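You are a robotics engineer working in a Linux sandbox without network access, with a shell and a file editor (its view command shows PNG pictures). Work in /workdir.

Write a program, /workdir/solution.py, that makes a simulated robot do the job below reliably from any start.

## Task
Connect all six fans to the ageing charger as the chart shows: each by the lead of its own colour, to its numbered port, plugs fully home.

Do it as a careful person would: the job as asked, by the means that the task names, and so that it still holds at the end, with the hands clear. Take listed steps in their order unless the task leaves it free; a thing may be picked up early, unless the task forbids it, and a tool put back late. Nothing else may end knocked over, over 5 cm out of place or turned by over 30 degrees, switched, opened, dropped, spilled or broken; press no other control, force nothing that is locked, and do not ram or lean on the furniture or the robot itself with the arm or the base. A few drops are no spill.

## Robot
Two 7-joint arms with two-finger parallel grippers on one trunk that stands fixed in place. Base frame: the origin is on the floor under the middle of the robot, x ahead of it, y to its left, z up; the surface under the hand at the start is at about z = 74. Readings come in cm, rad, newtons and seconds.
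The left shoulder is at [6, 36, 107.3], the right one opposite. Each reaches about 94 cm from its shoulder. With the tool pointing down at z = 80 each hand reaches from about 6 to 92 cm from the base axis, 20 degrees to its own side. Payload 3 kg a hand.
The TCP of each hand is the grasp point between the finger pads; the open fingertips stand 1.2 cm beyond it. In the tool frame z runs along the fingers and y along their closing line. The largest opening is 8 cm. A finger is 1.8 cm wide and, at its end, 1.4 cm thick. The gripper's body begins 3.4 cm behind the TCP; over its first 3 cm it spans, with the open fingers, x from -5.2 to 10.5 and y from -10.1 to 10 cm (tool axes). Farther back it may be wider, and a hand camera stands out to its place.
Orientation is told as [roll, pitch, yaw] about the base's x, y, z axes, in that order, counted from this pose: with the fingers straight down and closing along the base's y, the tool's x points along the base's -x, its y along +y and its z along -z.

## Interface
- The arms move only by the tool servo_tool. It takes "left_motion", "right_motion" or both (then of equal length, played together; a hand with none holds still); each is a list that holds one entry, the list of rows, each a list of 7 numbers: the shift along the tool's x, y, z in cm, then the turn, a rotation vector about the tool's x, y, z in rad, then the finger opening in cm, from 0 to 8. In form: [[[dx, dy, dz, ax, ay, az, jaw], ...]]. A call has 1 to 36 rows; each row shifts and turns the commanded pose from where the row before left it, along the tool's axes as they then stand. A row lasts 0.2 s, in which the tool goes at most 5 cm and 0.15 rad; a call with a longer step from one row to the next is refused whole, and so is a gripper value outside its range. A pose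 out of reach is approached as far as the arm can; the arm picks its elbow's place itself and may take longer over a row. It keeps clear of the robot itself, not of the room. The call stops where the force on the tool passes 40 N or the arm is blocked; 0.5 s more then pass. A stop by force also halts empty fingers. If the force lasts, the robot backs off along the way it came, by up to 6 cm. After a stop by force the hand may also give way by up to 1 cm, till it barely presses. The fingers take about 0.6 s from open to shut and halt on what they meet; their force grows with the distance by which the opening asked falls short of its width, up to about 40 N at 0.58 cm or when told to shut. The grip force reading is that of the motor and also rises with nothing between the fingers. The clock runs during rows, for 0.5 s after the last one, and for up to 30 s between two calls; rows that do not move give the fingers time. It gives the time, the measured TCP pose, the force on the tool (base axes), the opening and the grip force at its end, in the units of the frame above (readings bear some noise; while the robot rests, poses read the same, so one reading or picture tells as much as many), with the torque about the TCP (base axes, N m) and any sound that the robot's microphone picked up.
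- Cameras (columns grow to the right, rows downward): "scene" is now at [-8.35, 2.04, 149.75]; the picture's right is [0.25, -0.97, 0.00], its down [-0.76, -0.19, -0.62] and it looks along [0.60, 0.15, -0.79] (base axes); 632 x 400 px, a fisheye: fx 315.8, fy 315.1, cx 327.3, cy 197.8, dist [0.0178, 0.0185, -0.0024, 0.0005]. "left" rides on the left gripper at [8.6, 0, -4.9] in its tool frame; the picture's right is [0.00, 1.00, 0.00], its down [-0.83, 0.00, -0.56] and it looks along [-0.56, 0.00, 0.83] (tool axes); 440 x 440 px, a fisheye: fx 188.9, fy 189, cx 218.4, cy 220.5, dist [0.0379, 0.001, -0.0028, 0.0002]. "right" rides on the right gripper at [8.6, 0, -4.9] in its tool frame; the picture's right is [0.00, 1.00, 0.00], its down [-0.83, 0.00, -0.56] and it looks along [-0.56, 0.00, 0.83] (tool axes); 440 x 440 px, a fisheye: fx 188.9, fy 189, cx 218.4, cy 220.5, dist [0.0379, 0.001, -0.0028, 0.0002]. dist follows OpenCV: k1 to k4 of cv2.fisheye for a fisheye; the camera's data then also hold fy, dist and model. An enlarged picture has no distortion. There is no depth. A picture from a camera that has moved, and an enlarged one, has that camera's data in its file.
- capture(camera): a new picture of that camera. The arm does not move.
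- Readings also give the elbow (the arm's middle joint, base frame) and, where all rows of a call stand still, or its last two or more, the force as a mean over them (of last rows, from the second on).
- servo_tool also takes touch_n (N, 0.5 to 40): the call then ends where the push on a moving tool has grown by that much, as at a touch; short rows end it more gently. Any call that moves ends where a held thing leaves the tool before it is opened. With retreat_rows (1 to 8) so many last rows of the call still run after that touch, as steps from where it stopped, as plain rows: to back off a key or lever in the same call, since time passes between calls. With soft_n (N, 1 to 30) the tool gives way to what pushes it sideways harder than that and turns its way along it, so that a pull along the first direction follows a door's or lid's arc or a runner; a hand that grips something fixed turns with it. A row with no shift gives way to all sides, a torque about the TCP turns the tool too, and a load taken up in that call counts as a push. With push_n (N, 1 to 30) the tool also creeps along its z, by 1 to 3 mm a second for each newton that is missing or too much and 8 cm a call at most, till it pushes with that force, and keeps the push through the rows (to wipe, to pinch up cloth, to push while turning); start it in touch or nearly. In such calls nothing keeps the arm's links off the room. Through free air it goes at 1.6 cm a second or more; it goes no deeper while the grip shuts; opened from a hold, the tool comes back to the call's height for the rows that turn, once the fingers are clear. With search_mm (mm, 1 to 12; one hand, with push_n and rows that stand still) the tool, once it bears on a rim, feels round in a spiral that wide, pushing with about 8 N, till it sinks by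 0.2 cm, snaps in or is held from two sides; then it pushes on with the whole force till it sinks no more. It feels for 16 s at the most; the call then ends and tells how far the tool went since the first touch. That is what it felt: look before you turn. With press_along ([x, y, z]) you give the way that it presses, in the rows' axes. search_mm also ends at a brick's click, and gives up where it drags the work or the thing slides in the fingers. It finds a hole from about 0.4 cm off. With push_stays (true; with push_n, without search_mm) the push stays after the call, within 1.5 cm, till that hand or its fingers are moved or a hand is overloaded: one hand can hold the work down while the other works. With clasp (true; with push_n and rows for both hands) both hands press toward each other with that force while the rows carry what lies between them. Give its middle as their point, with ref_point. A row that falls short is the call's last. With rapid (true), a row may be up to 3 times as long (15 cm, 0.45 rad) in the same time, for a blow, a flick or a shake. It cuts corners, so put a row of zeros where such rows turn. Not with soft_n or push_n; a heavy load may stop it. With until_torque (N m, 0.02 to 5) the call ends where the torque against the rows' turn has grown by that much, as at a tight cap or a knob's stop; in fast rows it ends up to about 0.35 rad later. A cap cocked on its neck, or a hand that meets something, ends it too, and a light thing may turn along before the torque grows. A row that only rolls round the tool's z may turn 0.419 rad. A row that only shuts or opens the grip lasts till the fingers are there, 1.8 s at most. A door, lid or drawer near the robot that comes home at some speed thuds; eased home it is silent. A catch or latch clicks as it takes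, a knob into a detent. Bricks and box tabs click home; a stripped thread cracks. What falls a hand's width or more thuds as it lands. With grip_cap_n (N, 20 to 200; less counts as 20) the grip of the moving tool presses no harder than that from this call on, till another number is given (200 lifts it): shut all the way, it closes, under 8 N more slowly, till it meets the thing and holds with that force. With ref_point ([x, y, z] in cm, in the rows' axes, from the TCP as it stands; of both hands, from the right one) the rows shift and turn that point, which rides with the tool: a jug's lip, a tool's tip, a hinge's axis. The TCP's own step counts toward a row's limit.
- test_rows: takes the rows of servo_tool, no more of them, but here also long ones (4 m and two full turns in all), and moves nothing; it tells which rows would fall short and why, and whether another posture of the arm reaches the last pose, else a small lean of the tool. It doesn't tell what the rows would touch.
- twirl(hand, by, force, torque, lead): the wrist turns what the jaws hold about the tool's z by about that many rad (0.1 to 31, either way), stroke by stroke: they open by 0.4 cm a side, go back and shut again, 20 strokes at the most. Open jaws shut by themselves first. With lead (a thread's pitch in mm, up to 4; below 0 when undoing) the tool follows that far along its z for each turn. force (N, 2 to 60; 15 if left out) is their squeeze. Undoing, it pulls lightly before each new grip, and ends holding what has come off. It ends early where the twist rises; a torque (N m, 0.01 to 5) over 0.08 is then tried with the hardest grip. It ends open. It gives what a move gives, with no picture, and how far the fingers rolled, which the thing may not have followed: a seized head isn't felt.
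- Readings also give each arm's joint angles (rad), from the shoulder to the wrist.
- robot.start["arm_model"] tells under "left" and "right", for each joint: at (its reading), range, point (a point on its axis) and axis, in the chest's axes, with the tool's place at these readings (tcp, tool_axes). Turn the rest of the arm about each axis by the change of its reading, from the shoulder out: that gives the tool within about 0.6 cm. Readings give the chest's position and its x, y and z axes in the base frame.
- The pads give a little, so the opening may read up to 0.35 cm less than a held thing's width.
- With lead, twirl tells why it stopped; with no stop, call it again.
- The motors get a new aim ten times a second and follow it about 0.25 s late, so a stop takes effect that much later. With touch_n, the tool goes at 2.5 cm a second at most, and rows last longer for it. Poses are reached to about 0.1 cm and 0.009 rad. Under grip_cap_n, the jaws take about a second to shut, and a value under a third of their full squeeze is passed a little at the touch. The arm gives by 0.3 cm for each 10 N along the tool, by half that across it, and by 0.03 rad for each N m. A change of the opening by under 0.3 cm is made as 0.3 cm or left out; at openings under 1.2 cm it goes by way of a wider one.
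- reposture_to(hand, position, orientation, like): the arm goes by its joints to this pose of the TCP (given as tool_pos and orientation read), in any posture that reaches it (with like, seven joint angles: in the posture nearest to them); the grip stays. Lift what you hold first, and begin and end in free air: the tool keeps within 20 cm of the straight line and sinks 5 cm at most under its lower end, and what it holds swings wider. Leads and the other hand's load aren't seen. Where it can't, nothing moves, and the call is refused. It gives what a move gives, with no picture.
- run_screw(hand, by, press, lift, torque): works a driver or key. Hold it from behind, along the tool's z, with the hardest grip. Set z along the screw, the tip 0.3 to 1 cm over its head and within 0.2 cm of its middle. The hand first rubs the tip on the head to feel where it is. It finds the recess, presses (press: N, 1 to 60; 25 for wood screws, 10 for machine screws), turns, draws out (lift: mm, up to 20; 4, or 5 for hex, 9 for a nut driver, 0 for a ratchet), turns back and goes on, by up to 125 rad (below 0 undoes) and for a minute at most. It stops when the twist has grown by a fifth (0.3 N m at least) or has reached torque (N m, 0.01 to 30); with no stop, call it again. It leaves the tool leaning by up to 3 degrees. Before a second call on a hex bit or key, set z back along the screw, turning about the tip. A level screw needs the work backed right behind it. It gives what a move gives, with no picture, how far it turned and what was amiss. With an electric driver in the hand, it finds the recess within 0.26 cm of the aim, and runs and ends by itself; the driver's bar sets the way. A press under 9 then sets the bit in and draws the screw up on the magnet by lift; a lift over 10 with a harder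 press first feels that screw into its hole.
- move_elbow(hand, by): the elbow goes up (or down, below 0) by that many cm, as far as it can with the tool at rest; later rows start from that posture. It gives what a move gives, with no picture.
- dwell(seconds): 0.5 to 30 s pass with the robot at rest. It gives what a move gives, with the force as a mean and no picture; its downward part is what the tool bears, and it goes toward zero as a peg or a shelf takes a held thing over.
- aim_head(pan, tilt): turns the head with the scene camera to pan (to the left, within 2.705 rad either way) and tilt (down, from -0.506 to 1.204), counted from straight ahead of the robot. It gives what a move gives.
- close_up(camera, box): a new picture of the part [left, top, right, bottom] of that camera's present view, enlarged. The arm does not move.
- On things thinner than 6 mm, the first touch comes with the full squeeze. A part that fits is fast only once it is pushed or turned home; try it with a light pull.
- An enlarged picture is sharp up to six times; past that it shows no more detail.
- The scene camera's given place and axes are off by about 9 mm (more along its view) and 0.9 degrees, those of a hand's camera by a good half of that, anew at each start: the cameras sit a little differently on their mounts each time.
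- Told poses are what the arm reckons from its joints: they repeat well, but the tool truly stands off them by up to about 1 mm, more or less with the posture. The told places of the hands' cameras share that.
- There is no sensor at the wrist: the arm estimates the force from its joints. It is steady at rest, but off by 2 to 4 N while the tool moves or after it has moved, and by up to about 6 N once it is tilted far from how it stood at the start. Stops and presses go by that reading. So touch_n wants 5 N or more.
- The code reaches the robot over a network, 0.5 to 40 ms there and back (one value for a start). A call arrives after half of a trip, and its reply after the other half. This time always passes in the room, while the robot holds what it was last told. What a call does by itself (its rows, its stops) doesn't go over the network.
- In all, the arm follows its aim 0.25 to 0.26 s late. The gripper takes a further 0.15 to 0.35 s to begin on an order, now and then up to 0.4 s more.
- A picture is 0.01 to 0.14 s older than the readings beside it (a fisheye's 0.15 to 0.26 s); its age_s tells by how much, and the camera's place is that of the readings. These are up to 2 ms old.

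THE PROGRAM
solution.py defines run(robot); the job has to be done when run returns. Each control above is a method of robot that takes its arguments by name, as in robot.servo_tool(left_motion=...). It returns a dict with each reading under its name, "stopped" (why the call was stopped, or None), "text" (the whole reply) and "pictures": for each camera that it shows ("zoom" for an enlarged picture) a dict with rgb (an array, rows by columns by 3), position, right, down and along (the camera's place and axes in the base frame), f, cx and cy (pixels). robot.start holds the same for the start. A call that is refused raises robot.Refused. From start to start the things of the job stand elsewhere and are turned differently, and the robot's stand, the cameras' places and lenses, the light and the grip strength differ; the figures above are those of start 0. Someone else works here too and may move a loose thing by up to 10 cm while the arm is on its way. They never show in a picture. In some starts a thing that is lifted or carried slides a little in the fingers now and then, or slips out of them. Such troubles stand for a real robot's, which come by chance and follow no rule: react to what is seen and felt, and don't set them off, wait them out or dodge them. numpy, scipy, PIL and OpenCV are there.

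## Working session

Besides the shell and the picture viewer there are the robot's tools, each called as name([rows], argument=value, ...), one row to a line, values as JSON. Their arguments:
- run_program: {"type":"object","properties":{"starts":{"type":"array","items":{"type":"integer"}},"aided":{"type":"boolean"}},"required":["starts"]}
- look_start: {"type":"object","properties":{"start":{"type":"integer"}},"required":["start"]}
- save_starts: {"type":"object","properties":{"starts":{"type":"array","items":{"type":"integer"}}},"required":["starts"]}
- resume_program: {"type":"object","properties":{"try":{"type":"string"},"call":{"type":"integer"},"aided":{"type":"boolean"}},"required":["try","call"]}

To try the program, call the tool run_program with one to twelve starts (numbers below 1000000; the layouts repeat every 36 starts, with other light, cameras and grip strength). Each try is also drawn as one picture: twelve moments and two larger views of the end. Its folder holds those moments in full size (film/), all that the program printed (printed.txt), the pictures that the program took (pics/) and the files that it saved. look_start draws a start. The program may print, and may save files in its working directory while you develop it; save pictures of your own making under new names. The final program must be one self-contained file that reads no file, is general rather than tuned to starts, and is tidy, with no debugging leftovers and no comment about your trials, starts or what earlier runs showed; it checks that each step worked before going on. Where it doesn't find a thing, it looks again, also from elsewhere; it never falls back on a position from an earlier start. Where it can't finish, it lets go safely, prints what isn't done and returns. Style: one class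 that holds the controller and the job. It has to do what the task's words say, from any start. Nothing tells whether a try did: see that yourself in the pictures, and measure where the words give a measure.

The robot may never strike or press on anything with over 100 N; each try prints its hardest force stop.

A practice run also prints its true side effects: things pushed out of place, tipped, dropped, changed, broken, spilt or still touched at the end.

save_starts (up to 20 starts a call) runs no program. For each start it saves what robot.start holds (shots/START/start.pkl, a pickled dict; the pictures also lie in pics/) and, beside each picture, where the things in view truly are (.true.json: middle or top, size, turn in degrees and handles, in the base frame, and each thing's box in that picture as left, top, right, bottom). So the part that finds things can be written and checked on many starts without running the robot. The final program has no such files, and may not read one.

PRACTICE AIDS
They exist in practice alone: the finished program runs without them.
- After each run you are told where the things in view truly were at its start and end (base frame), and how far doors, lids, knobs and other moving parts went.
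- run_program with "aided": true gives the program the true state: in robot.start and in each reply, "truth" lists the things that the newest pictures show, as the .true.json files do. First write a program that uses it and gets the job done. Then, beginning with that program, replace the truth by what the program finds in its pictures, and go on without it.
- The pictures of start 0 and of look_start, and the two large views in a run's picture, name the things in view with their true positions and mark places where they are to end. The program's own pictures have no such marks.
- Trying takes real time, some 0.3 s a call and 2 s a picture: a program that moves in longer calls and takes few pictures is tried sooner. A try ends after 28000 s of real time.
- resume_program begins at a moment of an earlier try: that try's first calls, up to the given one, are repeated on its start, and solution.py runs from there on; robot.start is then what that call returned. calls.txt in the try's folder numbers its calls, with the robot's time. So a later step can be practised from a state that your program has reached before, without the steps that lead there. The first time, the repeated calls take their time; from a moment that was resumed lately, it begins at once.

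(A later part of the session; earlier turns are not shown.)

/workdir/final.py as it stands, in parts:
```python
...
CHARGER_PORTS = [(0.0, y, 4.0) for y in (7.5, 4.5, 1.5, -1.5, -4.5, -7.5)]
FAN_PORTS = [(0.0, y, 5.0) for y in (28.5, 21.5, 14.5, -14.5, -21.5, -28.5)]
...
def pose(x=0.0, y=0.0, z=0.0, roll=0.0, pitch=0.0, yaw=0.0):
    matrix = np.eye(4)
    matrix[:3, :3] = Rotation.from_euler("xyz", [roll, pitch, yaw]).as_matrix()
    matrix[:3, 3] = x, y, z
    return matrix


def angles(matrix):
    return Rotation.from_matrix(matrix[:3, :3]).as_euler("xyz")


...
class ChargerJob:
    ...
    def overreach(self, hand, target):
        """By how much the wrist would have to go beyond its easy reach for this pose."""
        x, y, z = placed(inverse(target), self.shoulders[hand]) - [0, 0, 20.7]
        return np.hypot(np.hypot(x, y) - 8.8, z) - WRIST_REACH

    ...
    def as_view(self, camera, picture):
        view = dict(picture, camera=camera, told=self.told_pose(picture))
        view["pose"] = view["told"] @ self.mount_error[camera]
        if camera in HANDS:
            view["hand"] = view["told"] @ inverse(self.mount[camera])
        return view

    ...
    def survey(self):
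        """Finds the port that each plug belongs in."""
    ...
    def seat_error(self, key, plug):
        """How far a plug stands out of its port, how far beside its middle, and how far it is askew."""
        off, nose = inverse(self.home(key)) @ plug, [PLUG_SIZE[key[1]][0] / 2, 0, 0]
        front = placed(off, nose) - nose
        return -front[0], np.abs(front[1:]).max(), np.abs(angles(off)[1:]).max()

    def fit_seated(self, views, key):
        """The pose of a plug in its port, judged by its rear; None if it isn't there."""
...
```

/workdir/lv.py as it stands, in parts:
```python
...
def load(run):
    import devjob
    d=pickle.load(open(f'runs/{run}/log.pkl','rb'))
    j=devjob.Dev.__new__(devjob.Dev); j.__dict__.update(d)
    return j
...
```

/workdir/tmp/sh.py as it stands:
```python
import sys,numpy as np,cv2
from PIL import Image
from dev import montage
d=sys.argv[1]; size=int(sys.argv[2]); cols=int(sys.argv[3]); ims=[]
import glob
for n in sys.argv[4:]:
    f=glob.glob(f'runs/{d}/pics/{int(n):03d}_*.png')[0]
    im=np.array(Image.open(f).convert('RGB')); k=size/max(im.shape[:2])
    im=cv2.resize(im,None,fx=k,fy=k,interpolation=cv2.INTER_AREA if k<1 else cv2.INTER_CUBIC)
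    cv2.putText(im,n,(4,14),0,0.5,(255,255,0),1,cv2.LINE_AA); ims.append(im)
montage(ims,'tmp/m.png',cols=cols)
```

View /workdir/tmp/m.png

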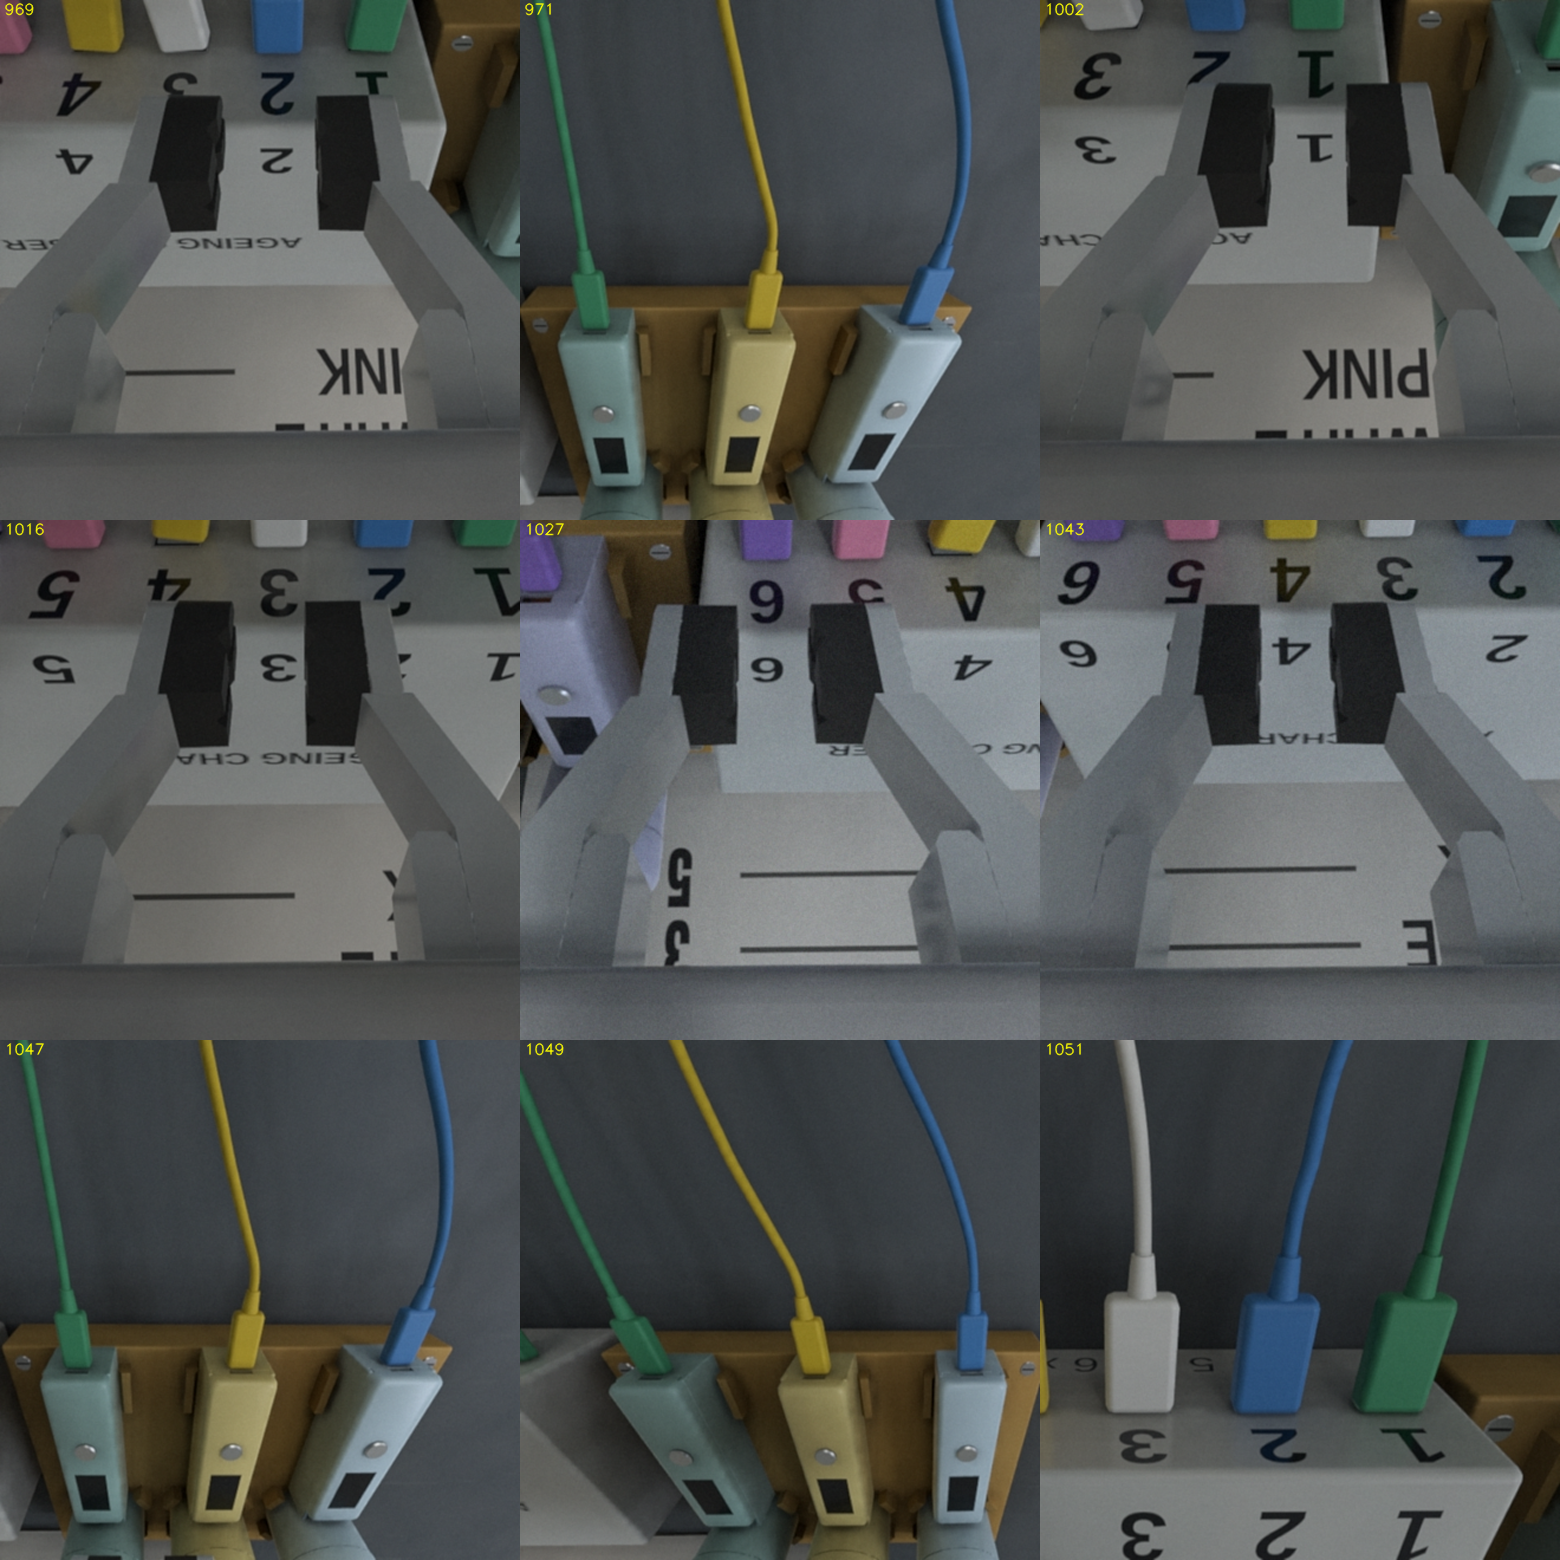

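```bash
cd /workdir; cat runs/084_start2668/pics/1047_zoom.json | head -c 900; echo; cat > tmp/replay.py <<'E'
import sys,glob,os,json,numpy as np,pickle
from PIL import Image
import importlib.util
def module(path):
    spec=importlib.util.spec_from_file_location('sol',path); m=importlib.util.module_from_spec(spec); spec.loader.exec_module(m); return m
def pic(f):
    d=json.load(open(f[:-4]+'.json')); d['rgb']=np.array(Image.open(f).convert('RGB')); return d
def number(f): return int(os.path.basename(f).split('_')[0])
def surveyed(run,path='final.py'):
    m=module(path)
    files=sorted(glob.glob(f'runs/{run}/pics/*.png'),key=number)
    start=pickle.load(open(sorted(glob.glob('shots/*/start.pkl'))[0],'rb'))
    class R: pass
    r=R(); r.start=start
    j=m.ChargerJob(r)
    todo=[f for f in files if number(f)>0]
    def nxt(camera,*a,**k):
        return j.as_view(camera,pic(todo.pop(0)))
    j.capture=j.close_up=nxt
    j.call=j.move=j.park=lambda *a,**k:None
    assert j.survey()
    return m,j,files
if __name__=='__main__':
    m,j,files=surveyed(sys.argv[1])
    print({h:(b[:3,3].round(3),m.angles(b)[2].round(4)) for h,b in j.benches.items()})
    groups=(m.FAN_PORTS[:3], m.CHARGER_PORTS[:3], m.CHARGER_PORTS[3:], m.FAN_PORTS[3:])
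    for spec in sys.argv[2:]:
        g,hand,a,b=spec.split(':'); j.bench=j.benches[hand]
        views=[j.as_view(hand,pic([f for f in files if number(f)==int(n)][0])) for n in (a,b)]
        for key in j.ports:
            if tuple(j.ports[key][:3,3]) in groups[int(g)]:
                p=j.fit_seated(views,key)
                print(spec,key,None if p is None else (np.round(j.seat_error(key,p),3),p[:3,3].round(2),np.degrees(m.angles(p)).round(1)))
E
PYTHONPATH=$PYTHONPATH:. python3 tmp/replay.py 084_start2668 0:left:971:973 0:left:1047:1049 1:left:975:977 1:left:1051:1053 2:right:980:982 2:right:1056:1058 3:right:1060:1062
```

```text
{"position": [56.9, 19.45, 91.87], "right": [-0.0018, 1.0, 0.0026], "down": [0.7692, -0.0002, 0.639], "along": [0.639, 0.0031, -0.7692], "f": 271.5, "cx": 134.1, "cy": 328.3, "age_s": 0.202}
{'left': (array([62.982,  1.994, 74.   ]), np.float64(0.0019)), 'right': (array([62.976,  2.055, 74.002]), np.float64(0.0002))}
0:left:971:973 ('blue', 'narrow') (array([0.025, 0.09 , 0.056]), array([61.88, 30.35, 78.94]), array([ 3.9, -3.2,  2.6]))
0:left:971:973 ('yellow', 'narrow') (array([-0.065,  0.061,  0.007]), array([61.98, 23.56, 79.  ]), array([ 0.8, -0.1, -0.3]))
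0:left:971:973 ('green', 'narrow') (array([-0.068,  0.032,  0.006]), array([62.  , 16.49, 79.02]), array([-0.9, -0.3, -0.1]))
0:left:1047:1049 ('blue', 'narrow') (array([0.007, 0.075, 0.073]), array([61.9 , 30.38, 78.93]), array([ 2.2, -4.2,  1.9]))
0:left:1047:1049 ('yellow', 'narrow') (array([-0.077,  0.083,  0.006]), array([61.99, 23.58, 78.99]), array([-0.4, -0.4,  0. ]))
0:left:1047:1049 ('green', 'narrow') (array([-0.07 ,  0.023,  0.01 ]), array([62.  , 16.5 , 79.02]), array([-0.3, -0. , -0.5]))
1:left:975:977 ('blue', 'wide') (array([-0.072,  0.061,  0.02 ]), array([61.75,  6.54, 77.96]), array([-0.6,  1.1,  0.3]))
1:left:975:977 ('green', 'wide') (array([0.02 , 0.058, 0.09 ]), array([61.65,  9.67, 77.97]), array([-2. , -1.8, -5.1]))
1:left:975:977 ('white', 'wide') (array([0.028, 0.029, 0.106]), array([61.66,  3.34, 77.94]), array([ 1.6, -1.5,  6.2]))
1:left:1051:1053 ('blue', 'wide') (array([-0.073,  0.069,  0.023]), array([61.75,  6.52, 77.96]), array([0.3, 1.3, 0.3]))
1:left:1051:1053 ('green', 'wide') (array([-0.066,  0.026,  0.024]), array([61.73,  9.5 , 77.94]), array([ 0.5, -1.4,  0.2]))
1:left:1051:1053 ('white', 'wide') (array([-0.059,  0.021,  0.022]), array([61.74,  3.51, 77.96]), array([ 2.2, -1.3,  0.3]))
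2:right:980:982 ('yellow', 'wide') (array([0.077, 0.067, 0.097]), array([61.61,  0.75, 77.98]), array([-0.5, -1.3, -5.6]))
2:right:980:982 ('purple', 'wide') (array([0.034, 0.034, 0.099]), array([61.65, -5.54, 78.  ]), array([ 3.9, -1.4,  5.7]))
2:right:980:982 ('pink', 'wide') (array([-0.042,  0.057,  0.007]), array([61.72, -2.42, 77.95]), array([-0.8,  0.4,  0.2]))
2:right:1056:1058 ('yellow', 'wide') (array([-0.032,  0.045,  0.039]), array([61.71,  0.6 , 78.07]), array([-1. ,  2.2, -0. ]))
2:right:1056:1058 ('purple', 'wide') (array([-0.061,  0.053,  0.007]), array([61.74, -5.42, 77.95]), array([-1.8,  0.2, -0.4]))
2:right:1056:1058 ('pink', 'wide') (array([-0.052,  0.076,  0.018]), array([61.73, -2.44, 77.95]), array([-1. ,  1. ,  0.2]))
3:right:1060:1062 ('purple', 'narrow') (array([-0.046,  0.045,  0.031]), array([ 62.  , -12.38,  79.01]), array([ 3. , -1.8, -1.3]))
3:right:1060:1062 ('white', 'narrow') (array([-0.041,  0.096,  0.01 ]), array([ 62.  , -19.34,  78.97]), array([-0.2, -0.6, -0.4]))
3:right:1060:1062 ('pink', 'narrow') (array([-0.053,  0.054,  0.005]), array([ 62.01, -26.39,  78.97]), array([-0.7, -0.3,  0. ]))
```

```bash
cd /workdir; cat > tmp/lastcheck.py <<'E'
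import sys,glob
sys.path.insert(0,'tmp')
from replay import *
from multiprocessing import Pool
def one(d):
    run=os.path.basename(d)
    try:
        m,j,files=surveyed(run)
    except Exception as e:
        return run+' survey failed '+repr(e)
    groups=(m.FAN_PORTS[:3], m.CHARGER_PORTS[:3], m.CHARGER_PORTS[3:], m.FAN_PORTS[3:])
    last=files[-8:]; out=[run]
    for g in range(4):
        middle = np.mean(groups[g], 0) - [1.5, 0, 0]
        hand=min(m.HANDS, key=lambda hand: j.overreach(hand, j.bench @ m.pose(*middle)))
        j.bench=j.benches[hand]
        views=[j.as_view(hand,pic(f)) for f in last[2*g:2*g+2]]
        for key in j.ports:
            if tuple(j.ports[key][:3,3]) in groups[g]:
                p=j.fit_seated(views,key)
                out.append('%s%s-%s '%(hand[0],key[0][:2],key[1][0])+('None' if p is None else '%+.0f/%.0f'%(j.seat_error(key,p)[0]*100,np.degrees(j.seat_error(key,p)[2]))))
    return ' '.join(s.ljust(12) for s in out)
if __name__=='__main__':
    ds=[d for a in sys.argv[1:] for d in sorted(glob.glob(f'runs/{a}_start*'))]
    with Pool(4) as p:
        for s in p.imap(one,ds): print(s,flush=True)
E
nproc; time OMP_NUM_THREADS=1 PYTHONPATH=$PYTHONPATH:. python3 tmp/lastcheck.py 084 075 076 077
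```

```text
2
084_start2520 lbl-n -11/1  lye-n -6/1   lgr-n -6/2   lbl-w -8/2   lgr-w -7/1   lwh-w -7/2   rye-w -1/4   rpu-w -1/4   rpi-w -2/3   rpu-n -6/2   rwh-n -5/0   rpi-n -7/0  
084_start2557 lbl-n -6/2   lye-n -6/1   lgr-n -5/1   rbl-w -6/2   rgr-w -3/2   rwh-w +3/5   rye-w -4/1   rpu-w -4/1   rpi-w -6/1   rpu-n -5/2   rwh-n -4/0   rpi-n -4/0  
084_start2594 lbl-n -6/3   lye-n -2/2   lgr-n -5/1   rbl-w -7/3   rgr-w -8/2   rwh-w -7/2   rye-w -5/3   rpu-w -7/2   rpi-w -8/1   rpu-n -1/3   rwh-n -5/0   rpi-n -5/0  
084_start2631 lbl-n -5/1   lye-n -2/2   lgr-n -6/1   rbl-w -12/0  rgr-w -9/4   rwh-w -12/0  rye-w -4/3   rpu-w -10/0  rpi-w -8/0   rpu-n -2/1   rwh-n -4/0   rpi-n -5/0  
084_start2668 lbl-n +1/4   lye-n -8/0   lgr-n -7/1   lbl-w -7/1   lgr-w -7/1   lwh-w -6/1   rye-w -3/2   rpu-w -6/0   rpi-w -5/1   rpu-n -5/2   rwh-n -4/1   rpi-n -5/0  
084_start2705 lbl-n -15/2  lye-n -9/1   lgr-n -9/1   rbl-w -8/1   rgr-w -6/3   rwh-w -6/1   rye-w -6/1   rpu-w -5/3   rpi-w -7/2   rpu-n -2/2   rwh-n -4/1   rpi-n -4/0  
084_start2742 lbl-n -8/1   lye-n -6/1   lgr-n -6/2   lbl-w -14/3  lgr-w -8/4   lwh-w -10/4  rye-w -3/1   rpu-w -5/0   rpi-w -5/2   rpu-n -4/1   rwh-n -3/0   rpi-n -4/0  
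084_start2779 lbl-n -5/3   lye-n -7/1   lgr-n -10/1  rbl-w -9/1   rgr-w -2/4   rwh-w -9/0   rye-w +3/2   rpu-w -1/4   rpi-w -2/1   rpu-n +2/4   rwh-n +2/1   rpi-n +2/0  
084_start2816 lbl-n -5/2   lye-n -6/1   lgr-n -6/1   rbl-w -2/2   rgr-w -2/1   rwh-w -4/1   rye-w -2/2   rpu-w +1/4   rpi-w -5/1   rpu-n -4/2   rwh-n -1/2   rpi-n -3/1  
084_start2853 lbl-n -7/2   lye-n -3/1   lgr-n -4/0   lbl-w -8/1   lgr-w -4/3   lwh-w -5/2   lye-w -5/1   lpu-w -1/4   lpi-w -3/3   rpu-n -3/2   rwh-n -5/0   rpi-n -3/0  
084_start2890 lbl-n -4/3   lye-n -3/1   lgr-n -3/0   rbl-w -7/3   rgr-w -7/1   rwh-w -8/0   rye-w -1/0   rpu-w -6/1   rpi-w -5/2   rpu-n -6/2   rwh-n -2/1   rpi-n -4/1  
084_start2927 lbl-n -11/2  lye-n -11/0  lgr-n -11/1  lbl-w -10/1  lgr-w -5/3   lwh-w -7/1   rye-w -7/0   rpu-w -2/4   rpi-w -5/2   rpu-n -4/2   rwh-n -2/2   rpi-n -6/0  
075_start1017 lbl-n -11/2  lye-n -6/2   lgr-n -11/1  lbl-w -8/1   lgr-w -6/1   lwh-w -6/1   lye-w +0/3   lpu-w -0/4   lpi-w -0/4   rpu-n -5/2   rwh-n -6/1   rpi-n -7/0  
075_start1054 lbl-n -7/4   lye-n -3/0   lgr-n -2/0   rbl-w +1/3   rgr-w -2/0   rwh-w -3/1   rye-w -2/1   rpu-w -1/1   rpi-w -3/1   rpu-n -2/3   rwh-n -3/2   rpi-n -0/4  
075_start1091 lbl-n -5/2   lye-n -2/2   lgr-n -4/1   lbl-w -1/2   lgr-w +2/4   lwh-w -3/0   rye-w -1/0   rpu-w -10/1  rpi-w -4/4   rpu-n -6/3   rwh-n -6/0   rpi-n -6/0  
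075_start1128 lbl-n -6/2   lye-n -3/0   lgr-n -5/0   lbl-w -4/1   lgr-w -0/3   lwh-w -3/1   rye-w -3/4   rpu-w -8/3   rpi-w -9/1   rpu-n -3/2   rwh-n -4/0   rpi-n +30/0 
075_start721 lbl-n -3/2   lye-n -2/1   lgr-n -2/0   rbl-w -6/1   rgr-w -1/3   rwh-w +1/4   rye-w -5/1   rpu-w -5/2   rpi-w -7/1   rpu-n -4/2   rwh-n -4/1   rpi-n -6/0  
075_start758 lbl-n -5/2   lye-n -3/1   lgr-n -3/0   rbl-w -6/1   rgr-w -8/0   rwh-w -3/2   rye-w -5/1   rpu-w -2/3   rpi-w -7/2   rpu-n -8/3   rwh-n -8/0   rpi-n -8/0  
075_start795 lbl-n -9/2   lye-n -7/0   lgr-n -6/2   rbl-w -10/1  rgr-w -4/4   rwh-w -5/3   rye-w -5/2   rpu-w -7/1   rpi-w -4/1   rpu-n -5/2   rwh-n -5/0   rpi-n -5/1  
075_start832 lbl-n -4/3   lye-n -7/1   lgr-n -8/1   lbl-w -6/2   lgr-w -5/2   lwh-w -6/0   rye-w -5/2   rpu-w -7/2   rpi-w -8/1   rpu-n -4/2   rwh-n -3/0   rpi-n -3/1  
075_start869 lbl-n -8/1   lye-n -5/1   lgr-n -6/1   rbl-w -7/0   rgr-w -6/2   rwh-w -5/1   rye-w -2/3   rpu-w -4/3   rpi-w -7/2   rpu-n -6/2   rwh-n -5/0   rpi-n -4/0  
075_start906 lbl-n -3/1   lye-n -2/1   lgr-n -3/1   lbl-w -8/1   lgr-w -7/1   lwh-w -5/1   rye-w -4/1   rpu-w -7/1   rpi-w -9/2   rpu-n -5/2   rwh-n -4/1   rpi-n -4/0  
075_start943 lbl-n -6/2   lye-n -6/1   lgr-n -9/1   rbl-w -5/1   rgr-w -2/2   rwh-w -2/1   rye-w -4/1   rpu-w -4/2   rpi-w -7/1   rpu-n -1/3   rwh-n -3/1   rpi-n -5/0  
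075_start980 lbl-n -9/2   lye-n -4/0   lgr-n -7/1   rbl-w -9/1   rgr-w -2/4   rwh-w -8/0   rye-w +0/3   rpu-w -1/4   rpi-w -7/1   rpu-n -8/2   rwh-n -7/1   rpi-n -8/1  
076_start1165 lbl-n -6/1   lye-n -4/0   lgr-n -5/1   lbl-w -7/2   lgr-w -8/1   lwh-w -9/0   rye-w -5/0   rpu-w -3/1   rpi-w +2/4   rpu-n -4/2   rwh-n -4/1   rpi-n -4/0  
076_start1202 lbl-n -6/2   lye-n -10/1  lgr-n -9/1   rbl-w +1/4   rgr-w -4/3   rwh-w +2/3   rye-w -7/1   rpu-w -6/2   rpi-w -8/1   rpu-n -4/6   rwh-n -4/2   rpi-n -6/1  
076_start1239 lbl-n -5/2   lye-n -4/0   lgr-n -3/0   lbl-w -6/0   lgr-w -3/4   lwh-w -4/1   rye-w -3/2   rpu-w -4/2   rpi-w -7/1   rpu-n -2/2   rwh-n -2/0   rpi-n -3/1  
076_start1276 lbl-n -6/1   lye-n -4/0   lgr-n -6/1   rbl-w -7/2   rgr-w -5/2   rwh-w -7/0   rye-w -3/2   rpu-w -4/1   rpi-w -6/1   rpu-n -6/2   rwh-n -6/1   rpi-n -6/1  
076_start1313 lbl-n -10/3  lye-n -6/0   lgr-n -6/1   lbl-w -6/1   lgr-w -6/2   lwh-w -0/2   rye-w -3/1   rpu-w +2/2   rpi-w -3/1   rpu-n -2/2   rwh-n -2/1   rpi-n -3/0  
076_start1350 lbl-n -11/1  lye-n -7/0   lgr-n -7/0   lbl-w -11/1  lgr-w -14/1  lwh-w -8/2   lye-w -4/2   lpu-w -5/3   lpi-w -3/4   rpu-n +3/2   rwh-n -1/1   rpi-n -3/0  
076_start1387 lbl-n -5/2   lye-n -3/1   lgr-n -1/1   lbl-w -2/3   lgr-w -8/0   lwh-w -2/3   rye-w -2/3   rpu-w -5/0   rpi-w -5/1   rpu-n -5/2   rwh-n -6/0   rpi-n -5/1  
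076_start1424 lbl-n -5/1   lye-n -4/0   lgr-n -4/1   lbl-w -6/0   lgr-w -1/4   lwh-w -1/4   rye-w -3/1   rpu-w -2/2   rpi-w -4/1   rpu-n -4/2   rwh-n -3/1   rpi-n -3/0  
076_start1461 lbl-n -10/2  lye-n -5/1   lgr-n -6/1   lbl-w +3/1   lgr-w -4/2   lwh-w +1/3   rye-w -1/2   rpu-w -7/1   rpi-w -7/0   rpu-n -5/3   rwh-n -7/0   rpi-n -9/1  
076_start1498 lbl-n -8/1   lye-n -5/0   lgr-n -6/1   lbl-w -6/1   lgr-w -3/2   lwh-w -3/2   rye-w -7/0   rpu-w -2/3   rpi-w -7/1   rpu-n -5/1   rwh-n -5/0   rpi-n -5/0  
076_start1535 lbl-n -6/1   lye-n -5/2   lgr-n -4/2   lbl-w -8/1   lgr-w -4/2   lwh-w -5/2   rye-w -1/2   rpu-w -8/1   rpi-w -1/4   rpu-n -7/2   rwh-n -6/0   rpi-n -5/1  
076_start1572 lbl-n -3/1   lye-n -1/0   lgr-n -1/2   lbl-w -8/0   lgr-w -6/1   lwh-w -7/1   rye-w -1/3   rpu-w -5/2   rpi-w -9/1   rpu-n -7/2   rwh-n -7/0   rpi-n -6/0  
077_start1609 lbl-n -9/1   lye-n -5/0   lgr-n -5/1   lbl-w -6/1   lgr-w -0/4   lwh-w -4/1   rye-w -1/3   rpu-w -4/4   rpi-w -7/1   rpu-n -2/2   rwh-n -3/1   rpi-n -4/1  
077_start1646 lbl-n -8/1   lye-n -8/1   lgr-n -8/1   rbl-w -1/3   rgr-w -4/1   rwh-w -5/0   rye-w -2/2   rpu-w -5/2   rpi-w -5/1   rpu-n -3/2   rwh-n -4/1   rpi-n -4/0  
077_start1683 lbl-n -9/2   lye-n -6/1   lgr-n -6/0   rbl-w -7/2   rgr-w -5/3   rwh-w -5/4   rye-w -7/1   rpu-w -2/4   rpi-w -8/2   rpu-n -3/2   rwh-n -4/0   rpi-n -4/0  
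077_start1720 lbl-n -9/2   lye-n -6/0   lgr-n -6/1   lbl-w -8/0   lgr-w -5/1   lwh-w -3/1   lye-w -2/3   lpu-w -4/2   lpi-w -6/1   rpu-n -6/1   rwh-n -5/1   rpi-n -6/1  
077_start1757 lbl-n -4/2   lye-n +2/1   lgr-n +3/1   lbl-w -3/1   lgr-w +0/3   lwh-w -2/1   rye-w -5/3   rpu-w -2/3   rpi-w -2/3   rpu-n -5/2   rwh-n -7/0   rpi-n -7/1  
077_start1794 lbl-n -9/1   lye-n -11/1  lgr-n -8/1   rbl-w -7/1   rgr-w -7/2   rwh-w -6/1   rye-w +0/3   rpu-w +3/4   rpi-w -1/2   rpu-n +0/2   rwh-n -2/1   rpi-n -3/1  
077_start1831 lbl-n -11/2  lye-n -9/0   lgr-n -11/1  lbl-w -9/0   lgr-w -8/1   lwh-w -6/2   rye-w -6/0   rpu-w -3/3   rpi-w -7/1   rpu-n -3/2   rwh-n -2/0   rpi-n -2/2  
077_start1868 lbl-n -9/2   lye-n -10/0  lgr-n -9/1   lbl-w +4/0   lgr-w -3/4   lwh-w -6/3   rye-w -1/3   rpu-w -9/2   rpi-w -2/3   rpu-n -3/2   rwh-n -4/0   rpi-n -6/1  
077_start1905 lbl-n -8/3   lye-n -4/0   lgr-n -3/1   lbl-w -6/1   lgr-w +1/4   lwh-w -1/2   rye-w -5/0   rpu-w +0/4   rpi-w -5/1   rpu-n -3/2   rwh-n -2/0   rpi-n +2/1  
077_start1942 lbl-n -9/2   lye-n -9/1   lgr-n -10/1  lbl-w -2/2   lgr-w -5/1   lwh-w +0/4   rye-w +1/4   rpu-w -5/1   rpi-w -6/2   rpu-n -4/1   rwh-n -5/0   rpi-n -5/0  
077_start1979 lbl-n -9/2   lye-n -4/1   lgr-n -5/1   rbl-w -6/1   rgr-w -5/2   rwh-w -2/1   rye-w -8/1   rpu-w -7/3   rpi-w -9/2   rpu-n -5/2   rwh-n -5/1   rpi-n -5/1  
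077_start2016 lbl-n -11/2  lye-n -5/0   lgr-n -5/1   lbl-w -7/1   lgr-w -3/2   lwh-w -6/0   rye-w +0/3   rpu-w -0/3   rpi-w -4/1   rpu-n -4/3   rwh-n -4/0   rpi-n -4/1  
real	1m39.611s
user	3m13.354s
sys	0m1.751s
```

View /workdir/runs/084_start2668/film.png

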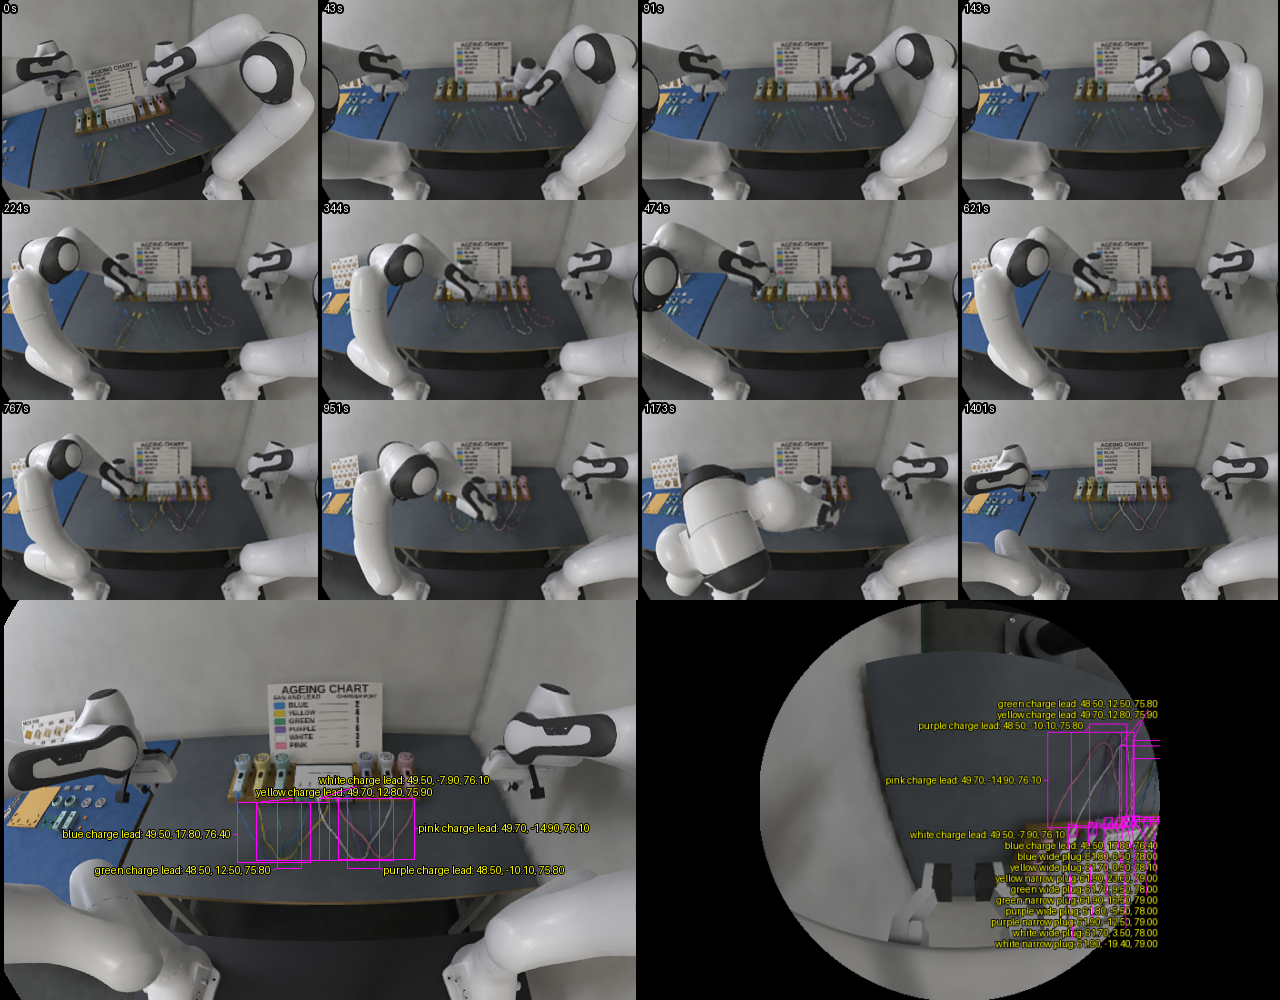

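```bash
cd /workdir; L=$(ls runs/075_start1128/pics | grep png | sort -n | tail -4 | cut -d_ -f1 | tr '\n' ' '); echo $L; PYTHONPATH=$PYTHONPATH:. python3 tmp/sh.py 075_start1128 600 2 $L; tail -30 runs/075_start1128/calls.txt | tr '\n' ';'; cat runs/084_start2668/printed.txt; sed -n '/def likeness/,/def strands/p' final.py
```

```text
802 804 807 809
723 965.6 s servo_tool;724 966.7 s servo_tool;725 967.9 s servo_tool;726 969.0 s servo_tool;727 970.3 s servo_tool;728 971.6 s servo_tool;729 973.0 s servo_tool;730 974.1 s servo_tool;731 975.0 s servo_tool;732 976.1 s servo_tool;733 976.2 s close_up;734 979.3 s servo_tool;735 982.6 s servo_tool;736 982.6 s close_up;737 984.6 s servo_tool;738 984.6 s close_up;739 987.5 s servo_tool;740 987.5 s close_up;741 989.5 s servo_tool;742 989.5 s close_up;743 993.2 s servo_tool;744 996.9 s servo_tool;745 997.0 s close_up;746 998.9 s servo_tool;747 998.9 s close_up;748 1001.8 s servo_tool;749 1001.8 s close_up;750 1003.8 s servo_tool;751 1003.8 s close_up;752 1007.3 s servo_tool;All six fans are connected as the chart shows.
    def likeness(self, view, plug, key):
        """How much each pixel looks like the plug that is near this pose; None if nothing there has its colour."""
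        colour, kind = key
        bright, tint = self.tints(view)
        core = self.box(plug, *(np.linspace(-0.45, 0.45, 7) * size for size in PLUG_SIZE[kind]))
        pixels = self.project(view, core)[None]
        brights, tints = self.sample(bright, pixels)[0], self.sample(tint, pixels)[0]
        if colour == "white":
            own = (np.linalg.norm(tints, axis=1) < 0.22) & (brights > 0.75 * np.percentile(brights, 85))
        else:
            own = self.hue_match(tints, 3.0, colour) > 0.5
        if own.mean() < 0.15:
            return None
        level, usual = np.median(brights[own]), np.median(tints[own], 0)
        if colour == "white":
            return np.exp(-((tint - usual) ** 2).sum(2) / 0.2 ** 2) * np.clip((bright / level - 0.42) / 0.45, 0, 1)
        strength = np.linalg.norm(usual)
        along = tint @ usual / strength
        across = np.maximum((tint ** 2).sum(2) - along ** 2, 0)
        return (np.exp(-across / (0.1 + 0.08 * strength) ** 2) * np.clip((along / strength - 0.3) / 0.5, 0, 1)
                * np.clip(bright / level / 0.3, 0, 1)).astype(np.float32)

    def edges(self, view, like, plug, kind, reach, hidden):
        """Pairs points of the plug's outline with the edges that the view shows within reach of them."""
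        points, normals = self.outline(view, plug, kind)
        shown = ~hidden(placed(plug, points)) if hidden else np.ones(len(points), bool)
        points, normals = points[shown], normals[shown]
        pixels = self.project(view, placed(plug, points))
        scale = view["f"] / placed(inverse(view["pose"]), plug[:3, 3])[2]
        steps = np.arange(-reach * scale - 3, reach * scale + 3, 0.25)
        lines = pixels[:, None] + normals[:, None] * steps[:, None]
        colours = self.sample(view["rgb"].astype(np.float32), lines)
        slope = np.linalg.norm(ndimage.gaussian_filter1d(colours, 4, axis=1, order=1), axis=2)
        inside = self.sample(like, lines)
        fall = np.nan_to_num(np.clip(inside[:, :-24] - inside[:, 24:], 0, 1))
        score = slope[:, 12:-12] * np.minimum(fall, 0.5) * np.exp(-(steps[12:-12] / scale / reach) ** 2)
        rows, best = np.arange(len(points)), score.argmax(1)
        clear = fall[rows, best] > 0.15
        return points[clear], normals[clear] / scale, lines[rows, best + 12][clear], len(points)

    def fit_plug(self, views, likes, plug, kind, trust, hidden=None, pivot=0.0):
        """Fits the plug's outline to the views; returns its pose and the share of the outline that is borne out."""
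        def moved(values):
            return plug @ pose(x=pivot) @ pose(*values) @ pose(x=-pivot)

        def gaps(values):
            return np.concatenate([((self.project(view, placed(moved(values), points)) - pixels) * normals).sum(1)
                                   for view, (points, normals, pixels, _) in zip(views, found)])

        def misses(values):
            scaled = gaps(values) / (reach / 4)
            return np.append(np.sign(scaled) * np.sqrt(np.log1p(scaled ** 2)), values / trust)

        values = np.zeros(6)
        for reach in (0.4, 0.3, 0.2, 0.12, 0.08):
            found = [self.edges(view, like, moved(values), kind, reach, hidden) for view, like in zip(views, likes)]
            values = least_squares(misses, values, x_scale="jac", ftol=1e-4).x
        return moved(values), (np.abs(gaps(values)) < 0.04).sum() / max(1, sum(count for *_, count in found))

    def rough_fit(self, views, guess, key):
        """Shifts a plug's pose, along the first view's ray and sideways, to where all views show its colour."""
        core = grid(*(np.linspace(-0.45, 0.45, 5) * size for size in PLUG_SIZE[key[1]])).reshape(-1, 3)
        masks = [np.interp(self.loose_mask(view, key[0]), [0, 0.4, 1], [-1.5, 0.8, 1]).astype(np.float32)
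                 for view in views]

        def likeliest(guesses):
            points = np.array([placed(guess, core) for guess in guesses])
            score = sum(self.seen_at(view, points, mask).mean(1) for view, mask in zip(views, masks))
            return guesses[(score - 0.4 * np.abs(np.array(guesses)[:, 2, 0])).argmax()]

        for rises in (np.arange(-0.15, 9, 0.25), np.arange(-0.45, 0.46, 0.15)):
            ray = views[0]["pose"][:3, 3] - guess[:3, 3]
            guess = likeliest([pose(*ray / ray[2] * rise + guess[:3, 3], *angles(guess) + [0, pitch, 0])
                               for rise in rises for pitch in (0, 0.25, -0.25, 0.5, -0.5)])
            level = levelled(guess, guess[2, 3] - TABLE_Z)
            guess = likeliest([pose(*placed(level, [x, y, 0]), *angles(guess) + [0, 0, yaw])
                               for x in (0, 0.25, -0.25, 0.5, -0.5, 1, -1) for y in (0, 0.2, -0.2, 0.4, -0.4)
                               for yaw in (0, 0.15, -0.15, 0.3, -0.3)])
        return guess

    def fit_lying(self, views, rough, key):
        """The pose of a loose plug from several views, and the share of its outline that they bear out."""
        best = rough, 0.0
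        for roll, yaw in ((0, 0), (0, np.pi), (0.8, 0), (-0.8, 0), (1.5, 0), (1.5, np.pi)):
            guess = self.rough_fit(views, rough @ pose(roll=roll, yaw=yaw), key)
            likes = [self.likeness(view, guess, key) for view in views]
            if any(like is None for like in likes):
                continue
            for view, like in zip(views, likes):
                like[~np.isin(self.labels(view, guess, key), [BARE, ITSELF, COLOURS.index(key[0])])] = np.nan
            plug, share = self.fit_plug(views, likes, guess, key[1], [1, 1, 1, 0.3, 0.3, 0.3])
            if share > best[1] + 0.03:
                best = plug @ pose(roll=np.pi * (plug[2, 2] < 0)), share
            if best[1] > (0.9 if best[0][2, 3] < TABLE_Z + PLUG_SIZE[key[1]][2] / 2 + 0.12 else 0.98):
                break
        return best

    # ---------------------------------------------------------------- what lies round a plug

    def strands(self, views, plug, key):
```

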